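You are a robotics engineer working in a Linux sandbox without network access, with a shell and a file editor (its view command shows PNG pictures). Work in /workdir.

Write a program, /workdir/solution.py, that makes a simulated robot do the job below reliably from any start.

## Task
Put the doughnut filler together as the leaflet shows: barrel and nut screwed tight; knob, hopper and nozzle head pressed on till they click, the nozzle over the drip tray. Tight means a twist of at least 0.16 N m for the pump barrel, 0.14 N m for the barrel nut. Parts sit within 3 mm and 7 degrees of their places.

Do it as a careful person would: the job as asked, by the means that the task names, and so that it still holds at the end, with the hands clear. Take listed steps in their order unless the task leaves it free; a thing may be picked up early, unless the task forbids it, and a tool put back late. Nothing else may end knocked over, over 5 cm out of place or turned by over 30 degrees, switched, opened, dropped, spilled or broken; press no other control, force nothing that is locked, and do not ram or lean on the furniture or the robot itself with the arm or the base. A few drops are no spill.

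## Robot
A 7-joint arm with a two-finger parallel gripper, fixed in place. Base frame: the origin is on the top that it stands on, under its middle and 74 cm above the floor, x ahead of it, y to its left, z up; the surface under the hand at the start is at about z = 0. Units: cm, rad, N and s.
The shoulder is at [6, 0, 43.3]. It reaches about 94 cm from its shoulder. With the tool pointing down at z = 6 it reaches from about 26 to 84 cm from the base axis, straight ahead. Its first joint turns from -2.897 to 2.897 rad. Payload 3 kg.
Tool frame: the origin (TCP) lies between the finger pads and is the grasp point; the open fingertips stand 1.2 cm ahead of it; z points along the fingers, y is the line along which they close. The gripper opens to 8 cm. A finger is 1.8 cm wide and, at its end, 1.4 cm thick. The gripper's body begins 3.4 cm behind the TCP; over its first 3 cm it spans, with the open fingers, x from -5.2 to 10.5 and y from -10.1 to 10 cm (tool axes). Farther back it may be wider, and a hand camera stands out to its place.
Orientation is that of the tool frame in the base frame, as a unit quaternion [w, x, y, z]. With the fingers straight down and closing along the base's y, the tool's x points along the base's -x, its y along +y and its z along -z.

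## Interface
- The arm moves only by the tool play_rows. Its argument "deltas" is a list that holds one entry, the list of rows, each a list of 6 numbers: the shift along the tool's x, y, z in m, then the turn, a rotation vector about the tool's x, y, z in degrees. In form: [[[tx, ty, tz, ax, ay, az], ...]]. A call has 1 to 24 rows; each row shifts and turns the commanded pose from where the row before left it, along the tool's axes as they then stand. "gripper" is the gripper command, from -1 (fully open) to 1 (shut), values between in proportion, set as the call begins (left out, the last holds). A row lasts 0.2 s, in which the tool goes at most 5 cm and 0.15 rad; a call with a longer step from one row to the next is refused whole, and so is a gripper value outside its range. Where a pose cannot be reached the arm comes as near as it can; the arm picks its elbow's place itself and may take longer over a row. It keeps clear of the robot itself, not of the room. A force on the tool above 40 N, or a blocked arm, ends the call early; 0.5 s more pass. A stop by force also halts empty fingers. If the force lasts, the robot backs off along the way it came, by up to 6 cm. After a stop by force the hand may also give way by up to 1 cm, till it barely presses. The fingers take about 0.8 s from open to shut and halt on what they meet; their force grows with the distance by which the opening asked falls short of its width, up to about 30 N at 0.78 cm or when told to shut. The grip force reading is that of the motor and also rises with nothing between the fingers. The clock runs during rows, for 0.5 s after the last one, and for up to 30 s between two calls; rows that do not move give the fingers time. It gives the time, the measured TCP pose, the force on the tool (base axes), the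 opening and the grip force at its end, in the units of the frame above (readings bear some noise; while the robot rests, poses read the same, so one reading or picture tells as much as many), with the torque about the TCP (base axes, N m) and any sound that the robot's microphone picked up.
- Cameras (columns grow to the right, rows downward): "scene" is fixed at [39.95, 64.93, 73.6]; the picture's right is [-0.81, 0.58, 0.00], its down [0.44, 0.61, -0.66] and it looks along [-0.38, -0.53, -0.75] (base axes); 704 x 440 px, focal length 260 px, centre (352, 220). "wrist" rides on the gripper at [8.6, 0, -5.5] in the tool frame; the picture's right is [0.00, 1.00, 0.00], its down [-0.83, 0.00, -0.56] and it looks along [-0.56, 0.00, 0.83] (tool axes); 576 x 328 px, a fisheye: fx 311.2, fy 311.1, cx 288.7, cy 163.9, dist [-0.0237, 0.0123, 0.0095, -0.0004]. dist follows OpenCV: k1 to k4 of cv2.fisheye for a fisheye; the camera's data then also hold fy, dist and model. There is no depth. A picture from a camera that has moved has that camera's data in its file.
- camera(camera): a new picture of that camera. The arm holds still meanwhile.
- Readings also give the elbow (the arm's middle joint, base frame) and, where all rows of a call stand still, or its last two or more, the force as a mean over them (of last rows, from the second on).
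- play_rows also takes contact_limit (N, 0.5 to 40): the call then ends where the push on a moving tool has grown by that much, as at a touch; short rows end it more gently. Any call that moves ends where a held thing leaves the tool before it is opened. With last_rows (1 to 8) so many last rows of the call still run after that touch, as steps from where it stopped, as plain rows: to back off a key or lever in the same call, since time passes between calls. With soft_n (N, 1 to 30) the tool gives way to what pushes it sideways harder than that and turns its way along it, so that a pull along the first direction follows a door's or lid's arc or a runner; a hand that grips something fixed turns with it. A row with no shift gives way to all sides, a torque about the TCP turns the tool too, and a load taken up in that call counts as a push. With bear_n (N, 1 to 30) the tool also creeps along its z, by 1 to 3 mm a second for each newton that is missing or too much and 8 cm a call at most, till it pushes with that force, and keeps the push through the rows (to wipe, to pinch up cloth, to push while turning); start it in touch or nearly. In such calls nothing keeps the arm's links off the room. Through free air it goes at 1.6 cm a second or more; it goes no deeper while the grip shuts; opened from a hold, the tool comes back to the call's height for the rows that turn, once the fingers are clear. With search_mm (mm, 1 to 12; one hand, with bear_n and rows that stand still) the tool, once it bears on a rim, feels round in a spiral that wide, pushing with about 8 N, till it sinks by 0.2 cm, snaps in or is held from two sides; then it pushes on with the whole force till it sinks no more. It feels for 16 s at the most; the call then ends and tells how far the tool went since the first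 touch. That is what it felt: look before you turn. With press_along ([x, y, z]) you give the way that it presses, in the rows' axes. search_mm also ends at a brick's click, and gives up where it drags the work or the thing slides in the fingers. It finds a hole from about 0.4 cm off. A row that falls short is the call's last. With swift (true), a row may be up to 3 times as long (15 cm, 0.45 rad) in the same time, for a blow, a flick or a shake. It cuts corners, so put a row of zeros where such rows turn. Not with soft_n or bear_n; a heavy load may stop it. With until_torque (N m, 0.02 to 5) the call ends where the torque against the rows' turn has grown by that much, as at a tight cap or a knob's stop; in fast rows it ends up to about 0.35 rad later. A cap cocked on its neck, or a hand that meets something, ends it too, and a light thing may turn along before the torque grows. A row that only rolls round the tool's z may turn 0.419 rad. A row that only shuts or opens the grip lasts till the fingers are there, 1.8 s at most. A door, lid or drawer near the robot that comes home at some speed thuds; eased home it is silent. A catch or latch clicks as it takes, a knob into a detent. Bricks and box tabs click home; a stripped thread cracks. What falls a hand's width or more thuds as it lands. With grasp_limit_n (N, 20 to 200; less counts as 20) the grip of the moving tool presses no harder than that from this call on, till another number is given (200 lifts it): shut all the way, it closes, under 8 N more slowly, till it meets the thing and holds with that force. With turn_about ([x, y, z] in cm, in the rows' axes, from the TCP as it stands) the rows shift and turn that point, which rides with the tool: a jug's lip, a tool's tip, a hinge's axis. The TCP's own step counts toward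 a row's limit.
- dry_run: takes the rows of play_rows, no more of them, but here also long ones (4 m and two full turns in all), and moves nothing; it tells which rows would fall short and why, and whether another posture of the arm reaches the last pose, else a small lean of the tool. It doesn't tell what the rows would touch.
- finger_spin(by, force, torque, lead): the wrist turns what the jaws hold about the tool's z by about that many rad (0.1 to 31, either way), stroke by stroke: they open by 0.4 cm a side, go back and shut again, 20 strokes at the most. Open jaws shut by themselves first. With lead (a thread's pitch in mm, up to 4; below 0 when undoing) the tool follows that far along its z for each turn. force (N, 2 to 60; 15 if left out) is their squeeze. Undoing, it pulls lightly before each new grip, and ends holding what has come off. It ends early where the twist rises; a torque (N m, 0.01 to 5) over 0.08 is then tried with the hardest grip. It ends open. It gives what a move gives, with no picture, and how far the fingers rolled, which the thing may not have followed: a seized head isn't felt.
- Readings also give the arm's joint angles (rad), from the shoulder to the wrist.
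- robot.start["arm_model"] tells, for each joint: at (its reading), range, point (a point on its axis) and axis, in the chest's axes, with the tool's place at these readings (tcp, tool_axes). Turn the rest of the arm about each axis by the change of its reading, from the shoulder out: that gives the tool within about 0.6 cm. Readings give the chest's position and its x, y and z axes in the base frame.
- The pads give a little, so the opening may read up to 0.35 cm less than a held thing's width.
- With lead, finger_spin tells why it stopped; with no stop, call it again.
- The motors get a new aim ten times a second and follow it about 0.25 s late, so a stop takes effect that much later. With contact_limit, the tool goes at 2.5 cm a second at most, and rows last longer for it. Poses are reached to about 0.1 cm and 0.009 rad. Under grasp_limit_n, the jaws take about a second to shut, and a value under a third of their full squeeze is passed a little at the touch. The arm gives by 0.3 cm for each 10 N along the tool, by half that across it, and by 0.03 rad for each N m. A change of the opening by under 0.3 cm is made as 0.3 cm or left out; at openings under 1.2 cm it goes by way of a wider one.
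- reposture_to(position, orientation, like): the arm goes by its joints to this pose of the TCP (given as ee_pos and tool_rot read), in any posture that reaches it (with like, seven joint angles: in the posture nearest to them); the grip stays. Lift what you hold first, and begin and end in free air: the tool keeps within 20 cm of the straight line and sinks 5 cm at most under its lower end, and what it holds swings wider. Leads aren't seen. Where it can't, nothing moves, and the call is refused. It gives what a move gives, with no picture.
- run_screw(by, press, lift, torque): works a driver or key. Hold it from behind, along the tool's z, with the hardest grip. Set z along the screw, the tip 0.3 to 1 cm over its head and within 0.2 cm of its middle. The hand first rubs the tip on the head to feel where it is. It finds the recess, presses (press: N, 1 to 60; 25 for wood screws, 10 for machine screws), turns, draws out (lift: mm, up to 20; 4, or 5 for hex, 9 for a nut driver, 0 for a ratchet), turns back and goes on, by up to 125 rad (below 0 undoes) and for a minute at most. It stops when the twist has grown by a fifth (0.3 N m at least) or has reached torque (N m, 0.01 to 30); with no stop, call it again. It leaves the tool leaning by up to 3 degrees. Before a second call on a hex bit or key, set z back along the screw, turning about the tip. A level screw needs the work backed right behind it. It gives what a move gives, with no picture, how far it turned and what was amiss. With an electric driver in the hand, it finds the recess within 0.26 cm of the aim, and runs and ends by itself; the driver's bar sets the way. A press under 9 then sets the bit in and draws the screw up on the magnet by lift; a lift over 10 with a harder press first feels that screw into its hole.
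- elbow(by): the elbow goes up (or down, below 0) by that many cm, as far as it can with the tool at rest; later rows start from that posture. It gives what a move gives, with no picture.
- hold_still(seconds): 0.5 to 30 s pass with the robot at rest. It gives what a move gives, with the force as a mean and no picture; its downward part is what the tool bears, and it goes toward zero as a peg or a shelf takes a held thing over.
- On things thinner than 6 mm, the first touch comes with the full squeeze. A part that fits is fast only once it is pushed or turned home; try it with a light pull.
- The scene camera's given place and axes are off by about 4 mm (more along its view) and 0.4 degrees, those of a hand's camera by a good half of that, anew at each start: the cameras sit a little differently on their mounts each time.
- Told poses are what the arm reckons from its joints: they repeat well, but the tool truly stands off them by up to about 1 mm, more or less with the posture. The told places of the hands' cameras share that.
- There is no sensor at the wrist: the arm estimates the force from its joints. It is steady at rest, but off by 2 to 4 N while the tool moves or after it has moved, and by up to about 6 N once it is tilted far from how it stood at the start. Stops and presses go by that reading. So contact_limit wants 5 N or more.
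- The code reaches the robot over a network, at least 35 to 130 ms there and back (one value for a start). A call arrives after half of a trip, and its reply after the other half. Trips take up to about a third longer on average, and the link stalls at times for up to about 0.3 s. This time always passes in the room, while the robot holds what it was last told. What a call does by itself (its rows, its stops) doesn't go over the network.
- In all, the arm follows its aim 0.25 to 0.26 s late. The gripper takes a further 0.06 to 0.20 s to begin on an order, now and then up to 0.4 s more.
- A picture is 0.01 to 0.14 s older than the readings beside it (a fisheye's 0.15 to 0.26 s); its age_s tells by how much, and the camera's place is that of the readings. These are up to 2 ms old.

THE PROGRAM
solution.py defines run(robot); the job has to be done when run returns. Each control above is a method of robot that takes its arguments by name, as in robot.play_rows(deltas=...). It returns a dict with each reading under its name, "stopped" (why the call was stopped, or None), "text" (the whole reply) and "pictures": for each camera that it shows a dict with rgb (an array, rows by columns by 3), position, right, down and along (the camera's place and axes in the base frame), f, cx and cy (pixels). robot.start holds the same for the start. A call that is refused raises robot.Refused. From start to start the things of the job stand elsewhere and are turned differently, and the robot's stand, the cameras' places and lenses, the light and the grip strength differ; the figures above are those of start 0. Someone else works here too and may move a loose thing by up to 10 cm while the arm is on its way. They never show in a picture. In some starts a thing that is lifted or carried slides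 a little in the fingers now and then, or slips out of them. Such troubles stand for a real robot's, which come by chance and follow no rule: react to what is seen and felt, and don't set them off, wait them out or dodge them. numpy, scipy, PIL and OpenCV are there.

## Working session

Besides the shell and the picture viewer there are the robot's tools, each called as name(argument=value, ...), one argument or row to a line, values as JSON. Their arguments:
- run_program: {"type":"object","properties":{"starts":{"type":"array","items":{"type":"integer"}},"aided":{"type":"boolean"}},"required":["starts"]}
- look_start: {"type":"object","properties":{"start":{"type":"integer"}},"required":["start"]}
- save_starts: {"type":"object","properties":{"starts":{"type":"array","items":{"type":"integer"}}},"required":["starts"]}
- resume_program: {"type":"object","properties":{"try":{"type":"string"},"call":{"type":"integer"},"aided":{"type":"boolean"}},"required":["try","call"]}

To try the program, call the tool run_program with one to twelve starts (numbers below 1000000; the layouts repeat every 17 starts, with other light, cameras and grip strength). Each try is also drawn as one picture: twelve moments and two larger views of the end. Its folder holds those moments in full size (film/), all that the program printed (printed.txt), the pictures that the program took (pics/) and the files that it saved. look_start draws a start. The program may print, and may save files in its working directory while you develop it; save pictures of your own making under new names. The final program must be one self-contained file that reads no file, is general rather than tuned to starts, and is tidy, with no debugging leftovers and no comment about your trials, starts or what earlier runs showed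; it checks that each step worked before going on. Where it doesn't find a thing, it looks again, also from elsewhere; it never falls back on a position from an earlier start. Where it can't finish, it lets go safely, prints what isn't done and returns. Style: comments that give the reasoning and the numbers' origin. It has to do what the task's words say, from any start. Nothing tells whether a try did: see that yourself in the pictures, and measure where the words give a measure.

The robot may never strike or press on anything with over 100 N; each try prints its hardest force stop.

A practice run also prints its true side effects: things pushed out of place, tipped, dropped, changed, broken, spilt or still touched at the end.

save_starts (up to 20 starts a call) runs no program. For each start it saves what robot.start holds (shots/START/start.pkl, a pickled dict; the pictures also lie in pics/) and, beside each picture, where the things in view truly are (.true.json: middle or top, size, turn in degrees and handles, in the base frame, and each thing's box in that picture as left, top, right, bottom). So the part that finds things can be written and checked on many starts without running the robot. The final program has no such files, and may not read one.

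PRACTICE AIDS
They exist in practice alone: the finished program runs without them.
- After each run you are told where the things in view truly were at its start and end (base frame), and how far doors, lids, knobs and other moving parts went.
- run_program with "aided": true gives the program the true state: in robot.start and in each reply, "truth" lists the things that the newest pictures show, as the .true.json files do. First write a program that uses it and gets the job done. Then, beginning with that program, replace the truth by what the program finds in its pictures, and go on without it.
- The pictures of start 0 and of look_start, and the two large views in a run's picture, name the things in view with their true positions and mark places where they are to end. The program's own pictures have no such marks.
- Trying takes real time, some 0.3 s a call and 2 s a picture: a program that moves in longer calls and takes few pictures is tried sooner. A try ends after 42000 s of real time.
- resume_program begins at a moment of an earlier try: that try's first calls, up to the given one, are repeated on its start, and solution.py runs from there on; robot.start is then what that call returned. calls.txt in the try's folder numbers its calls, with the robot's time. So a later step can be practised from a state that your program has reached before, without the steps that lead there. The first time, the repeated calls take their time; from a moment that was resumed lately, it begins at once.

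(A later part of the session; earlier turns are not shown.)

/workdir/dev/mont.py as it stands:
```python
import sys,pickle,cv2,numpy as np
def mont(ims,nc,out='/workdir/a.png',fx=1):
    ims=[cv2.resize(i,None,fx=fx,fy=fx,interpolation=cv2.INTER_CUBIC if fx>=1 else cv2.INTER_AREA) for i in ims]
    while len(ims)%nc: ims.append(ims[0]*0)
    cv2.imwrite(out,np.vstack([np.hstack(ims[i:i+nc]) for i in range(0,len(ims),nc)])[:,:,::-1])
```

run_program(
  starts=[1,7,14,4],
  aided=true,
)

```text
start 1: the program ran to its end; ended at 64 s after 48 calls; force stops 1, the hardest at 51 N; side effects: none; picture: runs/005_start1/film.png
truly, at the start (base frame, cm): filler base middle [37.2, 9.3, 3.7], turned -42.0 degrees; valve middle [37.8, -9.3, 1.8], turned -63.0 degrees; seal ring middle [11.0, 47.9, 1.0], turned -73.0 degrees; valve middle [68.2, -14.4, 2.3], turned -46.0 degrees; seal ring middle [3.4, 34.6, 1.0], turned -42.0 degrees; hopper lid middle [63.7, -22.6, 2.2], turned -116.0 degrees; spring middle [49.4, 17.8, 2.6], turned -30.0 degrees; piston middle [60.2, -6.7, 5.0], turned -25.0 degrees; dose ring middle [45.9, -7.3, 1.1], turned 141.0 degrees; hopper middle [22.2, 40.9, 6.0], turned 137.0 degrees; nozzle head middle [32.8, 38.9, 2.8], turned 133.0 degrees; pump barrel middle [40.5, -34.5, 2.0], turned -39.0 degrees; barrel nut middle [49.2, -17.7, 1.2], turned 120.0 degrees; pump knob middle [20.5, 1.5, 1.5], turned -142.0 degrees; drying mat middle [15.7, 36.3, 0.3], turned -42.0 degrees
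truly, at the end (base frame, cm): filler base middle [37.2, 9.3, 3.7], turned -42.0 degrees; valve middle [37.8, -9.3, 1.8], turned -63.0 degrees; seal ring middle [11.0, 47.9, 1.0], turned -73.0 degrees; valve middle [68.2, -14.4, 2.3], turned -46.0 degrees; seal ring middle [3.4, 34.6, 1.0], turned -42.0 degrees; hopper lid middle [63.7, -22.6, 2.2], turned -116.0 degrees; spring middle [49.4, 17.8, 2.6], turned -30.0 degrees; piston middle [60.2, -6.7, 5.0], turned -25.0 degrees; dose ring middle [45.9, -7.3, 1.1], turned 141.0 degrees; hopper middle [22.1, 40.8, 6.0], turned 132.0 degrees; nozzle head middle [32.8, 38.9, 2.8], turned 133.0 degrees; pump barrel middle [40.5, -34.5, 2.0], turned -39.0 degrees; barrel nut middle [49.2, -17.7, 1.2], turned 120.0 degrees; pump knob middle [20.5, 1.5, 1.5], turned -142.0 degrees; drying mat middle [15.7, 36.3, 0.3], turned -42.0 degrees
9.4 F [0.2, 1.5, -0.9]
go [ 38.79 -36.16   7.89] err [-0.09  0.01  0.02] [-0.0021 -0.0014  0.0043] q [ 1.   -1.24 -2.2   2.2  -0.74  0.6  -1.51] t 30.8 F [0.5, 1.7, -0.7]
go [ 38.7  -36.15  30.  ] err [-0.06  0.13 -0.03] [-0.0008  0.0068 -0.0009] q [ 0.67 -1.01 -1.66  2.34 -0.48  0.9  -1.42] t 32.4 F [1.4, -1.4, -1.1]
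go [ 63.7 -22.6  30. ] err [ 0.05 -0.03  0.05] [ 0.0015 -0.0062  0.0017] q [ 1.94 -0.56 -2.23  1.91 -0.54  0.94  0.15] t 34.9 F [0.8, 0.3, -0.1]
go [ 65.37 -22.85  14.39] err [-0.07  0.05 -0.05] [-0.0054  0.0047 -0.0012] q [ 2.26 -0.97 -2.47  1.52 -0.64  1.2   0.17] t 36.4 F [1.8, -0.3, -2.9]
go [ 61.42 -22.16  11.51] err [ 0.01 -0.09  0.07] [ 0.0018 -0.0034 -0.0056] q [ 2.1  -0.8  -2.57  2.04 -1.03  0.36  0.48] t 38.0 F [-0.3, 1.2, -0.2]
go [ 58.57 -21.66   9.2 ] err [0.08 0.14 0.07] [0.0071 0.0016 0.0006] q [ 1.79 -1.03 -2.37  2.03 -2.55  0.3   1.66] t 39.5 F [0.2, -0.2, -2.1]
go [ 58.65 -21.52  30.  ] err [-0.08 -0.14 -0.1 ] [-0.0054  0.0049  0.0016] q [ 1.72 -0.39 -2.31  2.3  -1.55 -0.03  1.02] t 41.2 F [0.3, 0.2, -0.3]
go [32.8 38.9 30. ] err [ 0.11 -0.08 -0.15] [ 0.0035 -0.0028 -0.0028] q [ 1.93 -0.03 -0.97  2.48 -0.05  0.68  0.12] t 45.6 F [1.1, 0.6, -1.9]
go [33.95 40.34 14.37] err [-0.09  0.08  0.05] [ 0.0018 -0.0045 -0.0001] q [ 1.67  0.63 -0.69  2.16  0.57  0.87 -0.31] t 47.7 F [-0.2, 1.0, -0.8]
go [31.55 37.48 11.64] err [ 0.07  0.01 -0.07] [-0.0012  0.0046  0.0057] q [ 1.37  0.51 -0.18  2.44  1.29  0.02 -0.94] t 49.9 F [1.9, 2.3, 0.3]
STOP stopped in row 4: the force on the tool passed its limit at 51 N (the readings are from after the stop); the commanded pose is now the measured one
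go [29.8  35.39  9.57] err [1.12 0.87 1.76] [-0.0417  0.2093  0.0542] q [ 1.66  0.56 -0.51  2.38  2.49  0.23 -2.03] t 51.5 F [2.1, 1.7, -1.7]
go [30.92 36.26 30.  ] err [-0.13  0.1   0.07] [ 0.0067 -0.0029 -0.0062] q [ 0.77 -0.17  0.29  2.84  0.34  0.02 -0.12] t 54.5 F [0.8, 0.6, -2.2]
go [22.2 40.9 30. ] err [ 0.03 -0.07  0.01] [0.0007 0.0056 0.0036] q [ 0.76 -0.12  0.44  2.57  0.08  0.68 -0.17] t 56.1 F [0.0, 0.8, -3.4]
go [22.54 42.31 19.12] err [-0.02  0.13  0.04] [-0.0001 -0.0021 -0.0051] q [ 0.78  0.33  0.42  2.33 -0.22  0.82  0.06] t 58.0 F [-0.4, 0.1, -2.5]
go [21.39 38.03 16.01] err [0.01 0.03 0.05] [-0.0007  0.     -0.0009] q [ 0.99  0.26  0.06  2.74 -0.56 -0.07  0.3 ] t 59.4 F [-0.4, 0.5, -2.0]
go [20.58 35.01 13.35] err [ 0.02 -0.03 -0.03] [ 0.0045 -0.0012  0.0002] q [-0.63  1.25  1.04  2.75 -2.67  0.74  1.29] t 63.5 F [0.8, -0.1, -1.4]

start 7: the program ran to its end; ended at 41 s after 32 calls; force stops 1, the hardest at 48 N; side effects: none; picture: runs/005_start7/film.png
truly, at the start (base frame, cm): filler base middle [46.7, -1.4, 3.7], turned -45.0 degrees; valve middle [23.3, 43.0, 1.8], turned -143.0 degrees; seal ring middle [52.8, 13.2, 0.5], turned -85.0 degrees; valve middle [66.0, -32.5, 2.3], turned 9.0 degrees; seal ring middle [7.6, 30.7, 0.5], turned -137.0 degrees; hopper lid middle [76.5, -27.7, 2.2], turned 131.0 degrees; spring middle [60.6, 7.6, 2.6], turned -89.0 degrees; piston middle [55.2, -39.9, 4.5], turned -61.0 degrees; dose ring middle [37.6, -9.9, 0.6], turned -21.0 degrees; hopper middle [33.2, 23.0, 6.0], turned -27.0 degrees; nozzle head middle [57.2, 26.9, 2.3], turned -136.0 degrees; pump barrel middle [64.2, -9.6, 2.5], turned -122.0 degrees; barrel nut middle [66.0, -22.2, 1.3], turned -86.0 degrees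; pump knob middle [38.8, 33.1, 1.5], turned 89.0 degrees; drying mat middle [26.2, 19.4, 0.3], turned -48.0 degrees
truly, at the end (base frame, cm): filler base middle [46.7, -1.4, 3.7], turned -45.0 degrees; valve middle [23.3, 43.0, 1.8], turned -143.0 degrees; seal ring middle [7.6, 30.7, 0.5], turned -137.0 degrees; spring middle [60.6, 7.6, 2.6], turned -89.0 degrees; piston middle [55.2, -39.9, 4.5], turned -61.0 degrees; dose ring middle [37.6, -9.9, 0.6], turned -21.0 degrees; nozzle head middle [57.2, 26.9, 2.3], turned -136.0 degrees; pump barrel middle [64.2, -9.6, 2.5], turned -122.0 degrees; pump knob middle [46.5, 29.8, 1.5], turned 88.0 degrees; drying mat middle [26.2, 19.4, 0.3], turned -48.0 degrees
6  1.98  0.71  0.33 -0.87] t 7.4 F [1.0, 1.3, 1.3]
go [ 52.28 -38.79  10.69] err [-0.03 -0.08  0.07] [-0.0042  0.0058 -0.    ] q [-1.55  1.15  0.99  2.11  0.8  -0.55 -1.7 ] t 9.2 F [1.4, -0.1, -0.1]
go [ 52.25 -38.87  30.  ] err [ 0.07  0.08 -0.06] [-0.0028 -0.0016 -0.0011] q [-1.25  0.3   0.66  2.27  1.09  0.02 -1.41] t 11.6 F [1.2, 1.0, -0.5]
go [57.2 26.9 30. ] err [ 0.09  0.02 -0.38] [ 0.0056  0.003  -0.0029] q [-0.23  0.35  0.74  2.08 -0.33  0.83  0.36] t 15.3 F [0.0, -0.7, 1.2]
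go [58.92 27.57 13.87] err [0.07 0.07 0.18] [-0.0042 -0.0029  0.0048] q [-0.04  0.84  0.57  1.73 -0.46  1.03  0.4 ] t 17.4 F [1.1, 0.3, 0.0]
go [55.41 26.29 11.14] err [-0.07 -0.05 -0.09] [ 0.0025  0.0011 -0.0006] q [ 0.12  0.65  0.26  2.18 -0.9   0.2   0.84] t 19.7 F [0.1, -0.1, 0.9]
go [52.85 25.36  9.07] err [-0.05  0.04  0.  ] [ 0.0001 -0.0051  0.001 ] q [-0.82  1.33  1.04  2.3  -2.54  0.87  1.61] t 22.5 F [1.0, -1.3, 1.1]
go [52.8 25.4 30. ] err [0.17 0.   0.04] [-0.0016  0.0057 -0.0015] q [-1.08  1.04  1.54  2.48 -1.96  0.87  1.36] t 24.1 F [1.8, -0.6, 0.1]
go [38.8 33.1 30. ] err [ 0.01  0.03 -0.03] [-0.0003  0.0045 -0.0045] q [-0.78  1.03  1.65  2.39 -1.13  1.24  0.51] t 26.0 F [1.6, -0.7, 1.6]
go [40.42 35.99  7.25] err [ 0.1  -0.01  0.01] [-0.0013 -0.0014  0.0029] q [-0.24  1.25  1.07  2.   -1.28  1.25  0.52] t 27.8 F [2.8, -0.7, 0.1]
STOP stopped in row 4: the force on the tool passed its limit at 48 N (the readings are from after the stop); the commanded pose is now the measured one
go [39.86 35.01  5.94] err [0.28 0.67 1.47] [0.0024 0.1203 0.0032] q [-0.42  1.21  1.03  2.22 -1.66  0.87  0.71] t 29.3 F [2.1, 0.3, 4.1]
go [39.25 33.96  6.08] err [ 0.07  0.07 -0.01] [-0.0005 -0.0129 -0.0059] q [-0.69  1.42  0.93  2.33 -2.66  0.59  1.18] t 30.9 F [2.1, -1.1, 3.5]
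go [39.32 34.03 30.  ] err [-0.03 -0.11  0.01] [0.0003 0.0006 0.001 ] q [-1.    0.92  1.51  2.61 -1.89  0.46  0.94] t 32.7 F [2.1, -0.9, 0.9]
go [23.3 43.  30. ] err [ 0.24  0.04 -0.03] [-0.0038 -0.0051  0.0063] q [-0.42  0.78  1.63  2.42 -0.96  1.03  0.64] t 35.0 F [1.9, 0.4, 0.6]
go [24.39 46.13  7.55] err [-0.16  0.08  0.05] [ 0.0033  0.0009 -0.0049] q [ 0.22  1.1   0.96  2.03 -1.1   1.08  0.64] t 37.5 F [1.0, -2.2, -0.9]
go [24.01 45.07  6.24] err [-0.01 -0.07  0.06] [ 0.0041 -0.0005  0.0063] q [ 0.12  1.02  0.84  2.26 -1.79  0.58  1.14] t 39.0 F [1.0, 0.1, 2.2]
go [23.59 43.93  6.38] err [ 0.04  0.03 -0.04] [-0.0074 -0.0008 -0.0016] q [-0.12  1.2   0.91  2.37 -2.71  0.67  1.67] t 41.1 F [1.8, -0.8, 1.0]

start 14: the program ran to its end; ended at 29 s after 24 calls; force stops 0; side effects: none; picture: runs/005_start14/film.png
truly, at the start (base frame, cm): filler base middle [21.9, 23.3, 3.7], turned -45.0 degrees; valve middle [16.7, 8.0, 1.8], turned -57.0 degrees; seal ring middle [-9.9, 60.1, 0.5], turned -128.0 degrees; valve middle [41.3, 23.9, 1.8], turned 45.0 degrees; seal ring middle [-19.7, 44.9, 0.5], turned -168.0 degrees; hopper lid middle [39.9, 9.8, 2.2], turned 164.0 degrees; spring middle [21.3, 40.5, 2.6], turned 124.0 degrees; piston middle [47.6, -17.8, 4.5], turned 64.0 degrees; dose ring middle [35.5, -1.0, 1.1], turned -46.0 degrees; hopper middle [7.8, 59.0, 6.0], turned -64.0 degrees; nozzle head middle [34.2, 30.2, 2.3], turned 66.0 degrees; pump barrel middle [18.1, -9.8, 2.0], turned 59.0 degrees; barrel nut middle [46.5, -1.0, 1.3], turned -49.0 degrees; pump knob middle [35.7, 42.3, 1.5], turned 165.0 degrees; leaflet middle [60.4, 26.3, 13.3], turned -45.0 degrees; drying mat middle [44.9, 3.9, 0.3], turned -45.0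 degrees
truly, at the end (base frame, cm): filler base middle [21.9, 23.3, 3.7], turned -45.0 degrees; valve middle [16.7, 8.0, 1.8], turned -57.0 degrees; seal ring middle [-9.9, 60.1, 0.5], turned -128.0 degrees; valve middle [41.3, 23.9, 1.8], turned 45.0 degrees; seal ring middle [-19.7, 44.9, 0.5], turned -168.0 degrees; hopper lid middle [39.9, 9.8, 2.2], turned 164.0 degrees; spring middle [21.3, 40.5, 2.6], turned 124.0 degrees; piston middle [47.6, -17.8, 4.5], turned 64.0 degrees; dose ring middle [35.5, -1.0, 1.1], turned -46.0 degrees; hopper middle [7.8, 59.0, 6.0], turned -64.0 degrees; nozzle head middle [34.2, 30.2, 2.3], turned 66.0 degrees; pump barrel middle [18.1, -9.8, 2.0], turned 59.0 degrees; barrel nut middle [46.5, -1.0, 1.3], turned -49.0 degrees; pump knob middle [35.7, 42.3, 1.5], turned 165.0 degrees; drying mat middle [2.5, 46.3, 0.3], turned -45.0 degrees
go [46.85 12.55 30.  ] err [0.02 0.02 0.02] [0. 0. 0.] q [ 0.26 -0.14  0.04  2.62  0.01  0.67  0.29] t 0.8 F [-0.3, -0.3, 0.2]
go [21.3 40.5 30. ] err [0.   0.04 0.05] [ 0.006   0.0021 -0.0008] q [ 0.79 -0.14  0.43  2.6   0.09  0.67 -0.16] t 3.6 F [0.3, -0.6, 0.1]
go [22.12 43.71  8.35] err [-0.17 -0.06 -0.05] [-0.0064  0.0015  0.0012] q [ 0.92  0.63  0.27  2.22 -0.33  0.64  0.15] t 5.3 F [0.3, -1.3, -0.8]
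go [21.83 42.62  7.04] err [0.03 0.04 0.03] [-0.003  -0.0068 -0.0006] q [ 1.24  0.64 -0.13  2.5  -0.54 -0.23  0.36] t 7.1 F [1.7, -2.3, 1.3]
go [21.51 41.45  7.18] err [ 0.27  0.65 -0.1 ] [ 0.0042  0.2427 -0.004 ] q [ 1.09  0.71  0.1   2.6   0.01 -0.57 -0.17] t 8.6 F [-0.5, -0.5, 2.9]
go [21.78 42.1  30.  ] err [ 0.01 -0.08  0.04] [-0.0025 -0.0023  0.0034] q [-0.88  0.31  1.9   2.73 -0.96  0.2   0.58] t 11.9 F [1.1, -2.3, 0.3]
go [-9.9 60.1 30. ] err [ 0.09 -0.01  0.17] [-0.0013 -0.0015 -0.0024] q [ 0.93  0.62  1.    1.89 -0.63  0.98  0.48] t 15.1 F [-1.2, -0.2, 0.9]
go [-10.51  63.35   6.25] err [-0.06 -0.07 -0.08] [0.0033 0.004  0.0002] q [ 1.33  1.22  0.68  1.33 -0.71  1.17  0.41] t 17.1 F [-0.4, -0.6, 0.6]
go [-10.32  62.25   4.94] err [-0.07  0.08 -0.06] [-0.0034 -0.0036  0.0013] q [ 1.27  1.04  0.52  1.76 -1.15  0.43  0.83] t 19.5 F [0.8, -0.6, -0.2]
go [-10.11  61.05   5.08] err [ 0.04 -0.01  0.04] [ 0.006  -0.0031  0.002 ] q [ 1.25  1.03  0.51  1.79 -2.44  0.35  2.04] t 21.1 F [0.5, -1.2, -0.7]
go [-10.07  61.04  30.  ] err [0.03 0.   0.01] [-0.004   0.0061 -0.0014] q [ 0.94  0.48  0.81  2.13 -1.56  0.24  1.31] t 23.0 F [0.3, -0.6, 0.2]
go [ 47.6 -17.8  30. ] err [-37.79  51.79  -0.16] [-0.4826 -0.2227 -1.429 ] q [ 1.73 -0.48 -0.59  3.03 -1.36  0.17  1.52] t 25.8 F [-1.0, -1.2, 1.0]
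go [ 49.55 -18.88  14.52] err [-39.73  52.89  15.33] [-0.266  -0.4629 -1.4985] q [ 1.73 -0.48 -0.59  3.03 -1.36  0.17  1.51] t 26.6 F [-1.1, -1.3, 1.1]
go [ 46.92 -17.36  12.16] err [-37.1   51.37  17.69] [-0.6213 -0.0621 -1.3703] q [ 1.73 -0.48 -0.59  3.03 -1.36  0.17  1.52] t 27.6 F [-1.1, -1.1, 1.2]
go [ 44.91 -16.2   10.69] err [-35.09  50.21  19.16] [-0.9156  0.2994 -1.2027] q [ 1.73 -0.48 -0.59  3.03 -1.36  0.17  1.52] t 28.6 F [-1.0, -1.1, 1.1]

start 4: the program ran to its end; ended at 17 s after 16 calls; force stops 0; side effects: none; picture: runs/005_start4/film.png
truly, at the start (base frame, cm): filler base middle [34.0, 9.1, 3.7], turned -41.0 degrees; valve middle [13.7, 51.7, 0.8], turned 46.0 degrees; seal ring middle [9.9, 25.5, 1.0], turned -45.0 degrees; valve middle [58.6, -4.6, 2.3], turned -163.0 degrees; seal ring middle [-2.9, 38.6, 0.5], turned 132.0 degrees; hopper lid middle [73.3, -12.4, 2.2], turned -156.0 degrees; spring middle [50.6, 16.9, 2.6], turned 22.0 degrees; piston middle [64.4, -7.4, 5.0], turned -162.0 degrees; dose ring middle [28.8, -17.7, 0.6], turned 10.0 degrees; hopper middle [25.2, 37.3, 6.0], turned -51.0 degrees; nozzle head middle [40.4, 23.5, 2.3], turned 59.0 degrees; pump barrel middle [54.7, 0.2, 2.5], turned 32.0 degrees; barrel nut middle [34.9, -26.3, 0.8], turned -86.0 degrees; pump knob middle [17.0, 43.3, 2.0], turned -170.0 degrees; drying mat middle [59.0, -10.3, 0.3], turned -45.0 degrees; leaflet middle [74.5, 12.3, 13.3], turned -45.0 degrees
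truly, at the end (base frame, cm): filler base middle [34.0, 9.1, 3.7], turned -41.0 degrees; valve middle [13.7, 51.7, 0.8], turned 46.0 degrees; seal ring middle [9.9, 25.5, 1.0], turned -45.0 degrees; valve middle [58.6, -4.6, 2.3], turned -163.0 degrees; seal ring middle [-2.9, 38.6, 0.5], turned 132.0 degrees; hopper lid middle [73.3, -12.4, 2.2], turned -156.0 degrees; spring middle [50.6, 16.9, 2.6], turned 22.0 degrees; piston middle [64.4, -7.4, 5.0], turned -162.0 degrees; dose ring middle [28.8, -17.7, 0.6], turned 10.0 degrees; hopper middle [25.2, 37.3, 6.0], turned -51.0 degrees; nozzle head middle [40.4, 23.5, 2.3], turned 59.0 degrees; pump barrel middle [54.7, 0.2, 2.5], turned 32.0 degrees; barrel nut middle [34.9, -26.3, 0.8], turned -86.0 degrees; pump knob middle [17.0, 43.3, 2.0], turned -170.0 degrees; drying mat middle [59.0, -10.3, 0.3], turned -45.0 degrees
go [50.09 -4.42 30.  ] err [-0.06 -0.04 -0.02] [ 0.     0.002 -0.002] q [ 0.14 -0.1  -0.25  2.57 -0.04  0.67 -0.07] t 0.8 F [-1.9, -1.5, -0.7]
go [ 34.9 -26.3  30. ] err [ 0.03  0.04 -0.04] [ 0.0007  0.0019 -0.004 ] q [-0.27 -0.28 -0.5   2.73 -0.21  0.67  0.12] t 3.3 F [-2.1, 0.5, 0.1]
go [ 37.46 -28.4    6.55] err [ 0.12 -0.    0.04] [-0.0025 -0.0003  0.0032] q [-0.35  0.63 -0.31  2.34  0.41  0.54 -0.31] t 5.2 F [0.3, -1.0, 0.2]
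go [ 36.6  -27.68   5.24] err [0.04 0.02 0.09] [-0.0004 -0.0067  0.002 ] q [-0.99  0.71  0.35  2.58  0.61 -0.39 -0.64] t 6.8 F [-1.2, 1.3, 1.0]
go [ 35.67 -26.89   5.38] err [ 0.63 -0.56 -0.13] [-0.0012  0.3323  0.0036] q [-0.96  0.74  0.24  2.65  0.23 -0.57 -0.32] t 8.8 F [-1.8, -0.4, 1.0]
go [ 36.3  -27.45  30.  ] err [-0.05  0.02  0.07] [0. 0. 0.] q [-1.13 -0.29  0.5   2.86  0.5   0.25 -0.4 ] t 10.7 F [-1.0, 1.1, -0.2]
go [ 28.8 -17.7  30. ] err [ 0.    0.07 -0.12] [ 0.0038 -0.0051 -0.0036] q [-1.14 -0.71  0.62  3.01  0.54  0.82  0.19] t 12.4 F [-0.6, 0.2, -1.2]
go [ 29.97 -20.8    6.35] err [ 0.03  0.08 -0.04] [-0.0054  0.0048  0.0045] q [-1.23  0.54  0.33  2.68 -0.3   0.25  0.61] t 14.1 F [-0.7, 1.6, 1.0]
go [ 29.59 -19.74   5.04] err [ 0.02 -0.07  0.07] [ 0.0036 -0.0008 -0.0015] q [-0.37  0.7  -0.22  2.86 -0.01 -0.57  0.71] t 16.3 F [-1.1, 0.5, -1.2]
go [ 29.17 -18.6    5.18] err [ 0.44 -1.21 -0.07] [ 0.0037  0.4493 -0.0007] q [-0.37  0.7  -0.22  2.86 -0.01 -0.57  0.71] t 17.1 F [-1.2, 0.5, -1.3]
```

```bash
cd /workdir; python3 -c "
import sys;sys.path.insert(0,'dev')
from mont import *
P=sum([pickle.load(open(f'runs/005_start{s}/pics.pkl','rb')) for s in (1,7,14,4)],[])
I=[p['rgb'][::-1,::-1][:,128:448] for p in P]
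print(len(I))
mont(I[:18],6)
mont(I[18:36]+I[39:],6,'b.png')
"
```

```text
45
```

View /workdir/a.png

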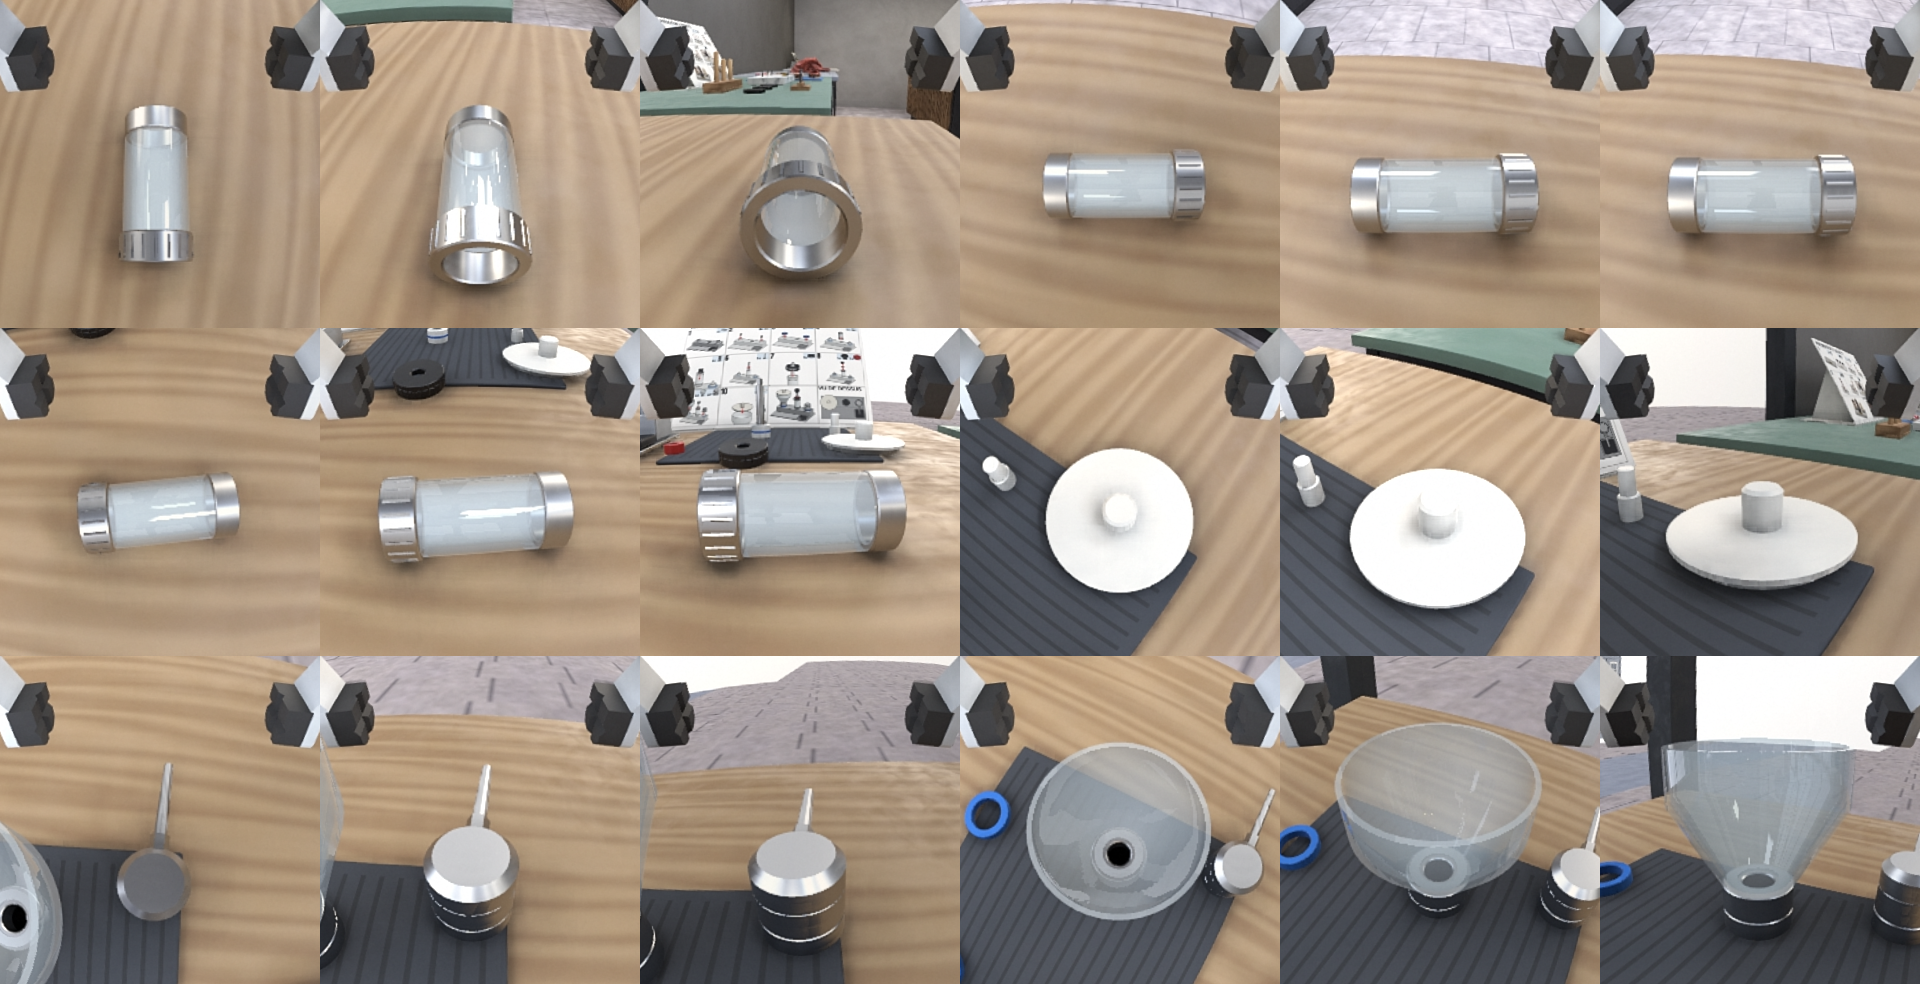

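View /workdir/b.png

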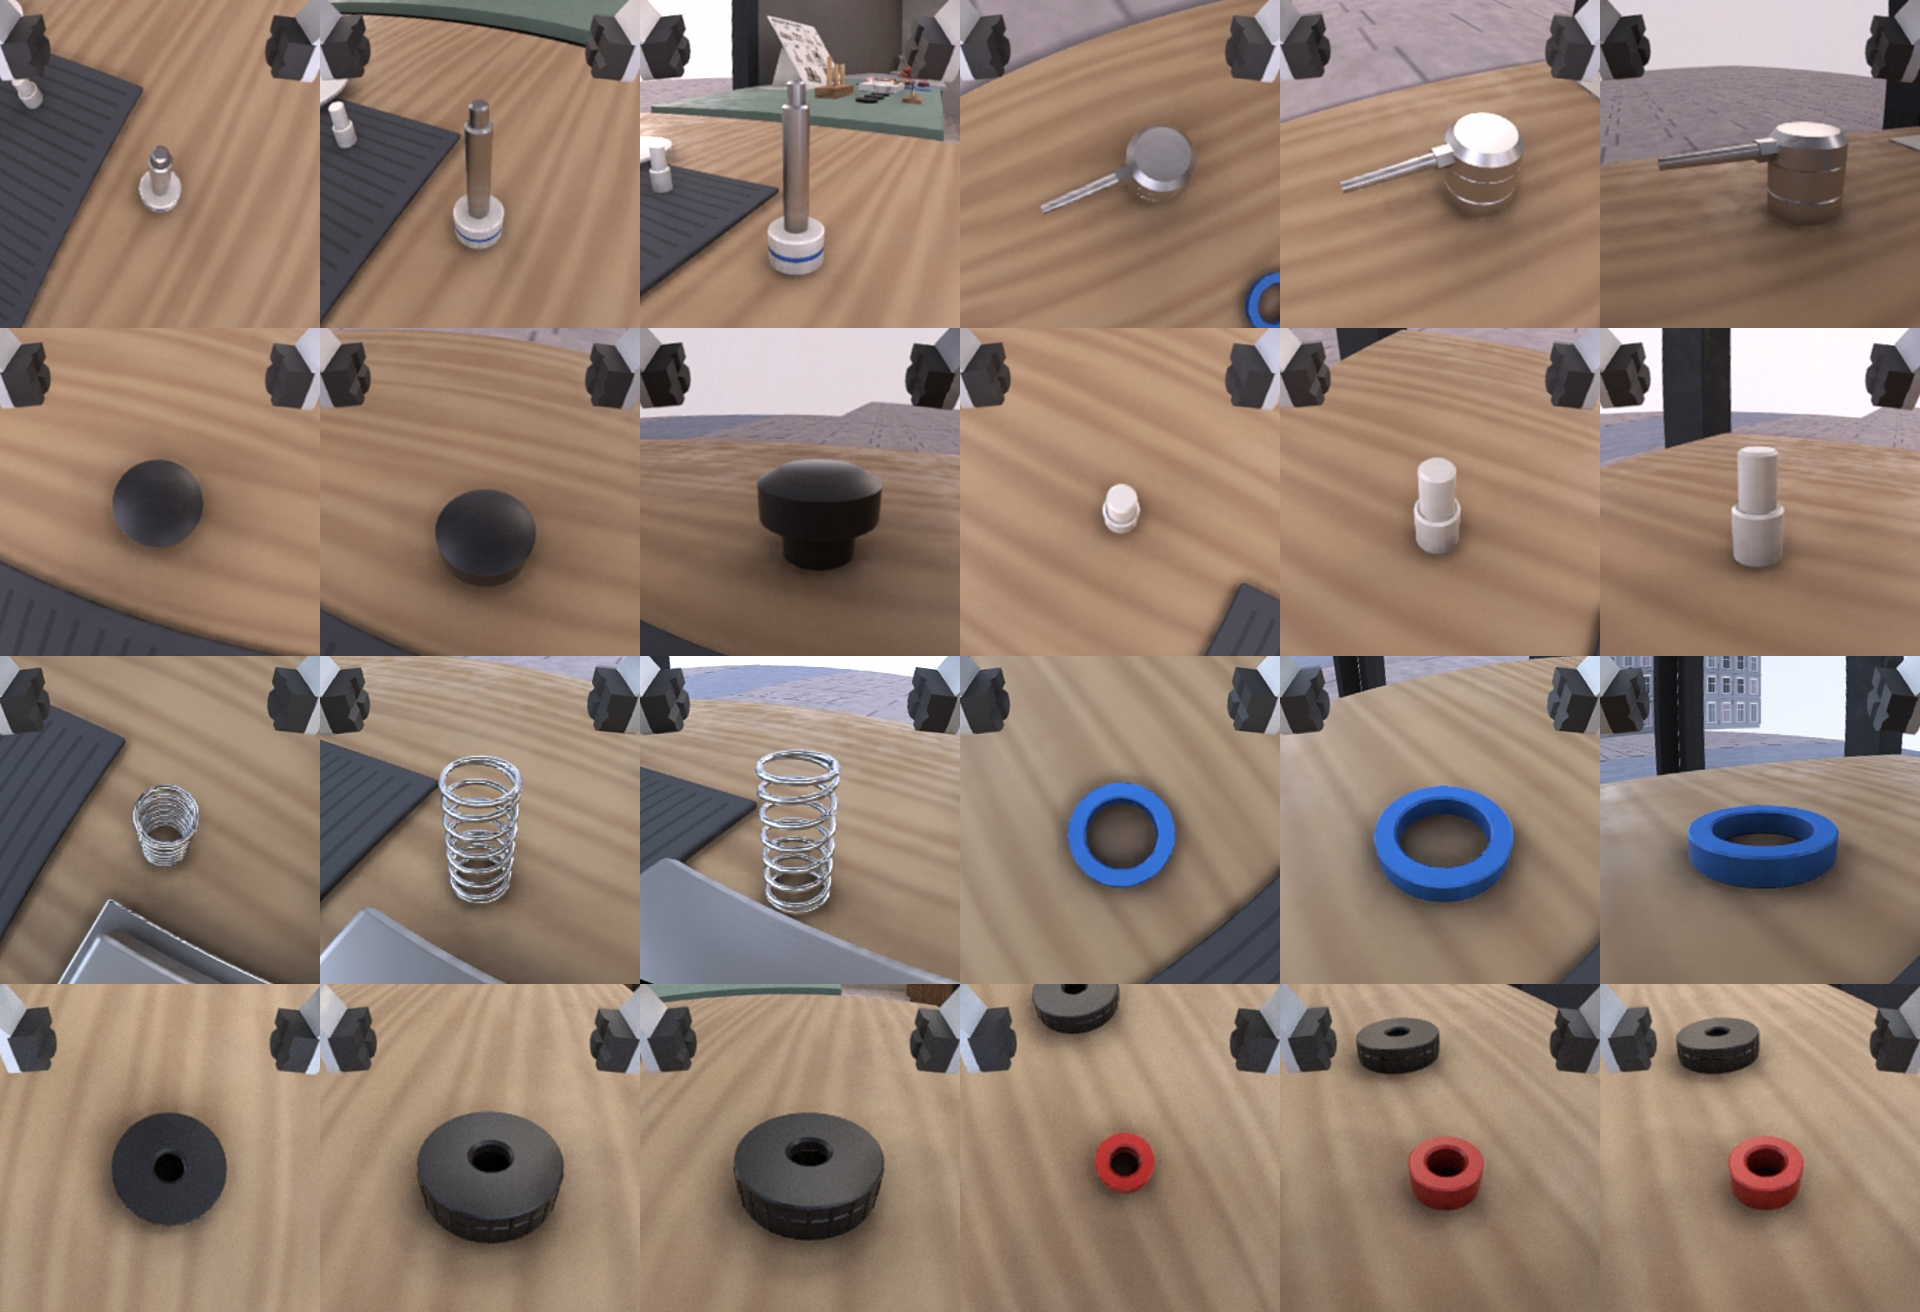

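```bash
mkdir -p /workdir/dev/src; cd /workdir; cat > dev/cam0.py <<'E'
import numpy as np,cv2,pickle,sys
from mont import mont
def proj(p,X):
    A=np.array([p['right'],p['down'],p['along']]); c=(X-p['position'])@A.T
    if 'dist' not in p: return c[...,:2]/c[...,2:]*p['f']+[p['cx'],p['cy']]
    r=np.hypot(c[...,0],c[...,1])+1e-9; t=np.arctan2(r,c[...,2]); k=p['dist']
    td=t*(1+k[0]*t**2+k[1]*t**4+k[2]*t**6+k[3]*t**8)
    return c[...,:2]*(td/r)[...,None]*[p['f'],p['fy']]+[p['cx'],p['cy']]
def rect(p,o,ex,ey,xr,yr,n=480,g=1.):
    s=n/(yr[1]-yr[0]); xs=np.arange(int(round((xr[1]-xr[0])*s)))/s+xr[0]; ys=yr[1]-np.arange(n)/s
    X=o+xs[None,:,None]*ex+ys[:,None,None]*ey
    im=cv2.remap(p['rgb'],proj(p,X).astype('f4'),None,cv2.INTER_CUBIC); ov=im.copy()
    for x in np.arange(np.ceil(xr[0]/g)*g,xr[1],g):
        u=int(round((x-xr[0])*s)); cv2.line(ov,(u,0),(u,n),(0,255,0),1); cv2.putText(im,f'{x:g}',(u+2,n-3),0,.4,(255,255,0),1);cv2.putText(ov,f'{x:g}',(u+2,n-3),0,.4,(255,255,0),1)
    for y in np.arange(np.ceil(yr[0]/g)*g,yr[1],g):
        v=int(round((yr[1]-y)*s)); cv2.line(ov,(0,v),(9999,v),(0,255,0),1); cv2.putText(im,f'{y:g}',(2,v-2),0,.4,(255,255,0),1);cv2.putText(ov,f'{y:g}',(2,v-2),0,.4,(255,255,0),1)
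    return cv2.addWeighted(im,.7,ov,.3,0)
E
cat > /tmp/a.py <<'E'
import sys;sys.path.insert(0,'dev')
from cam0 import *
P=sum([pickle.load(open(f'runs/005_start{s}/pics.pkl','rb')) for s in (1,7,14,4)],[])
ims=[]
for i in (8,11,17,20,23,26,29,32):
    p=P[i]; T=p['T']; c=np.array(T['centre']); c[2]=T['foot_top_z'][0]
    h=max(T['size'])*.6
    ims.append(rect(p,c,-p['right'],np.array([0,0,1.]),(-h,h),(-.2*h,1.8*h)))
mont(ims,4)
E
python3 /tmp/a.py
```

```text
(no output)
```

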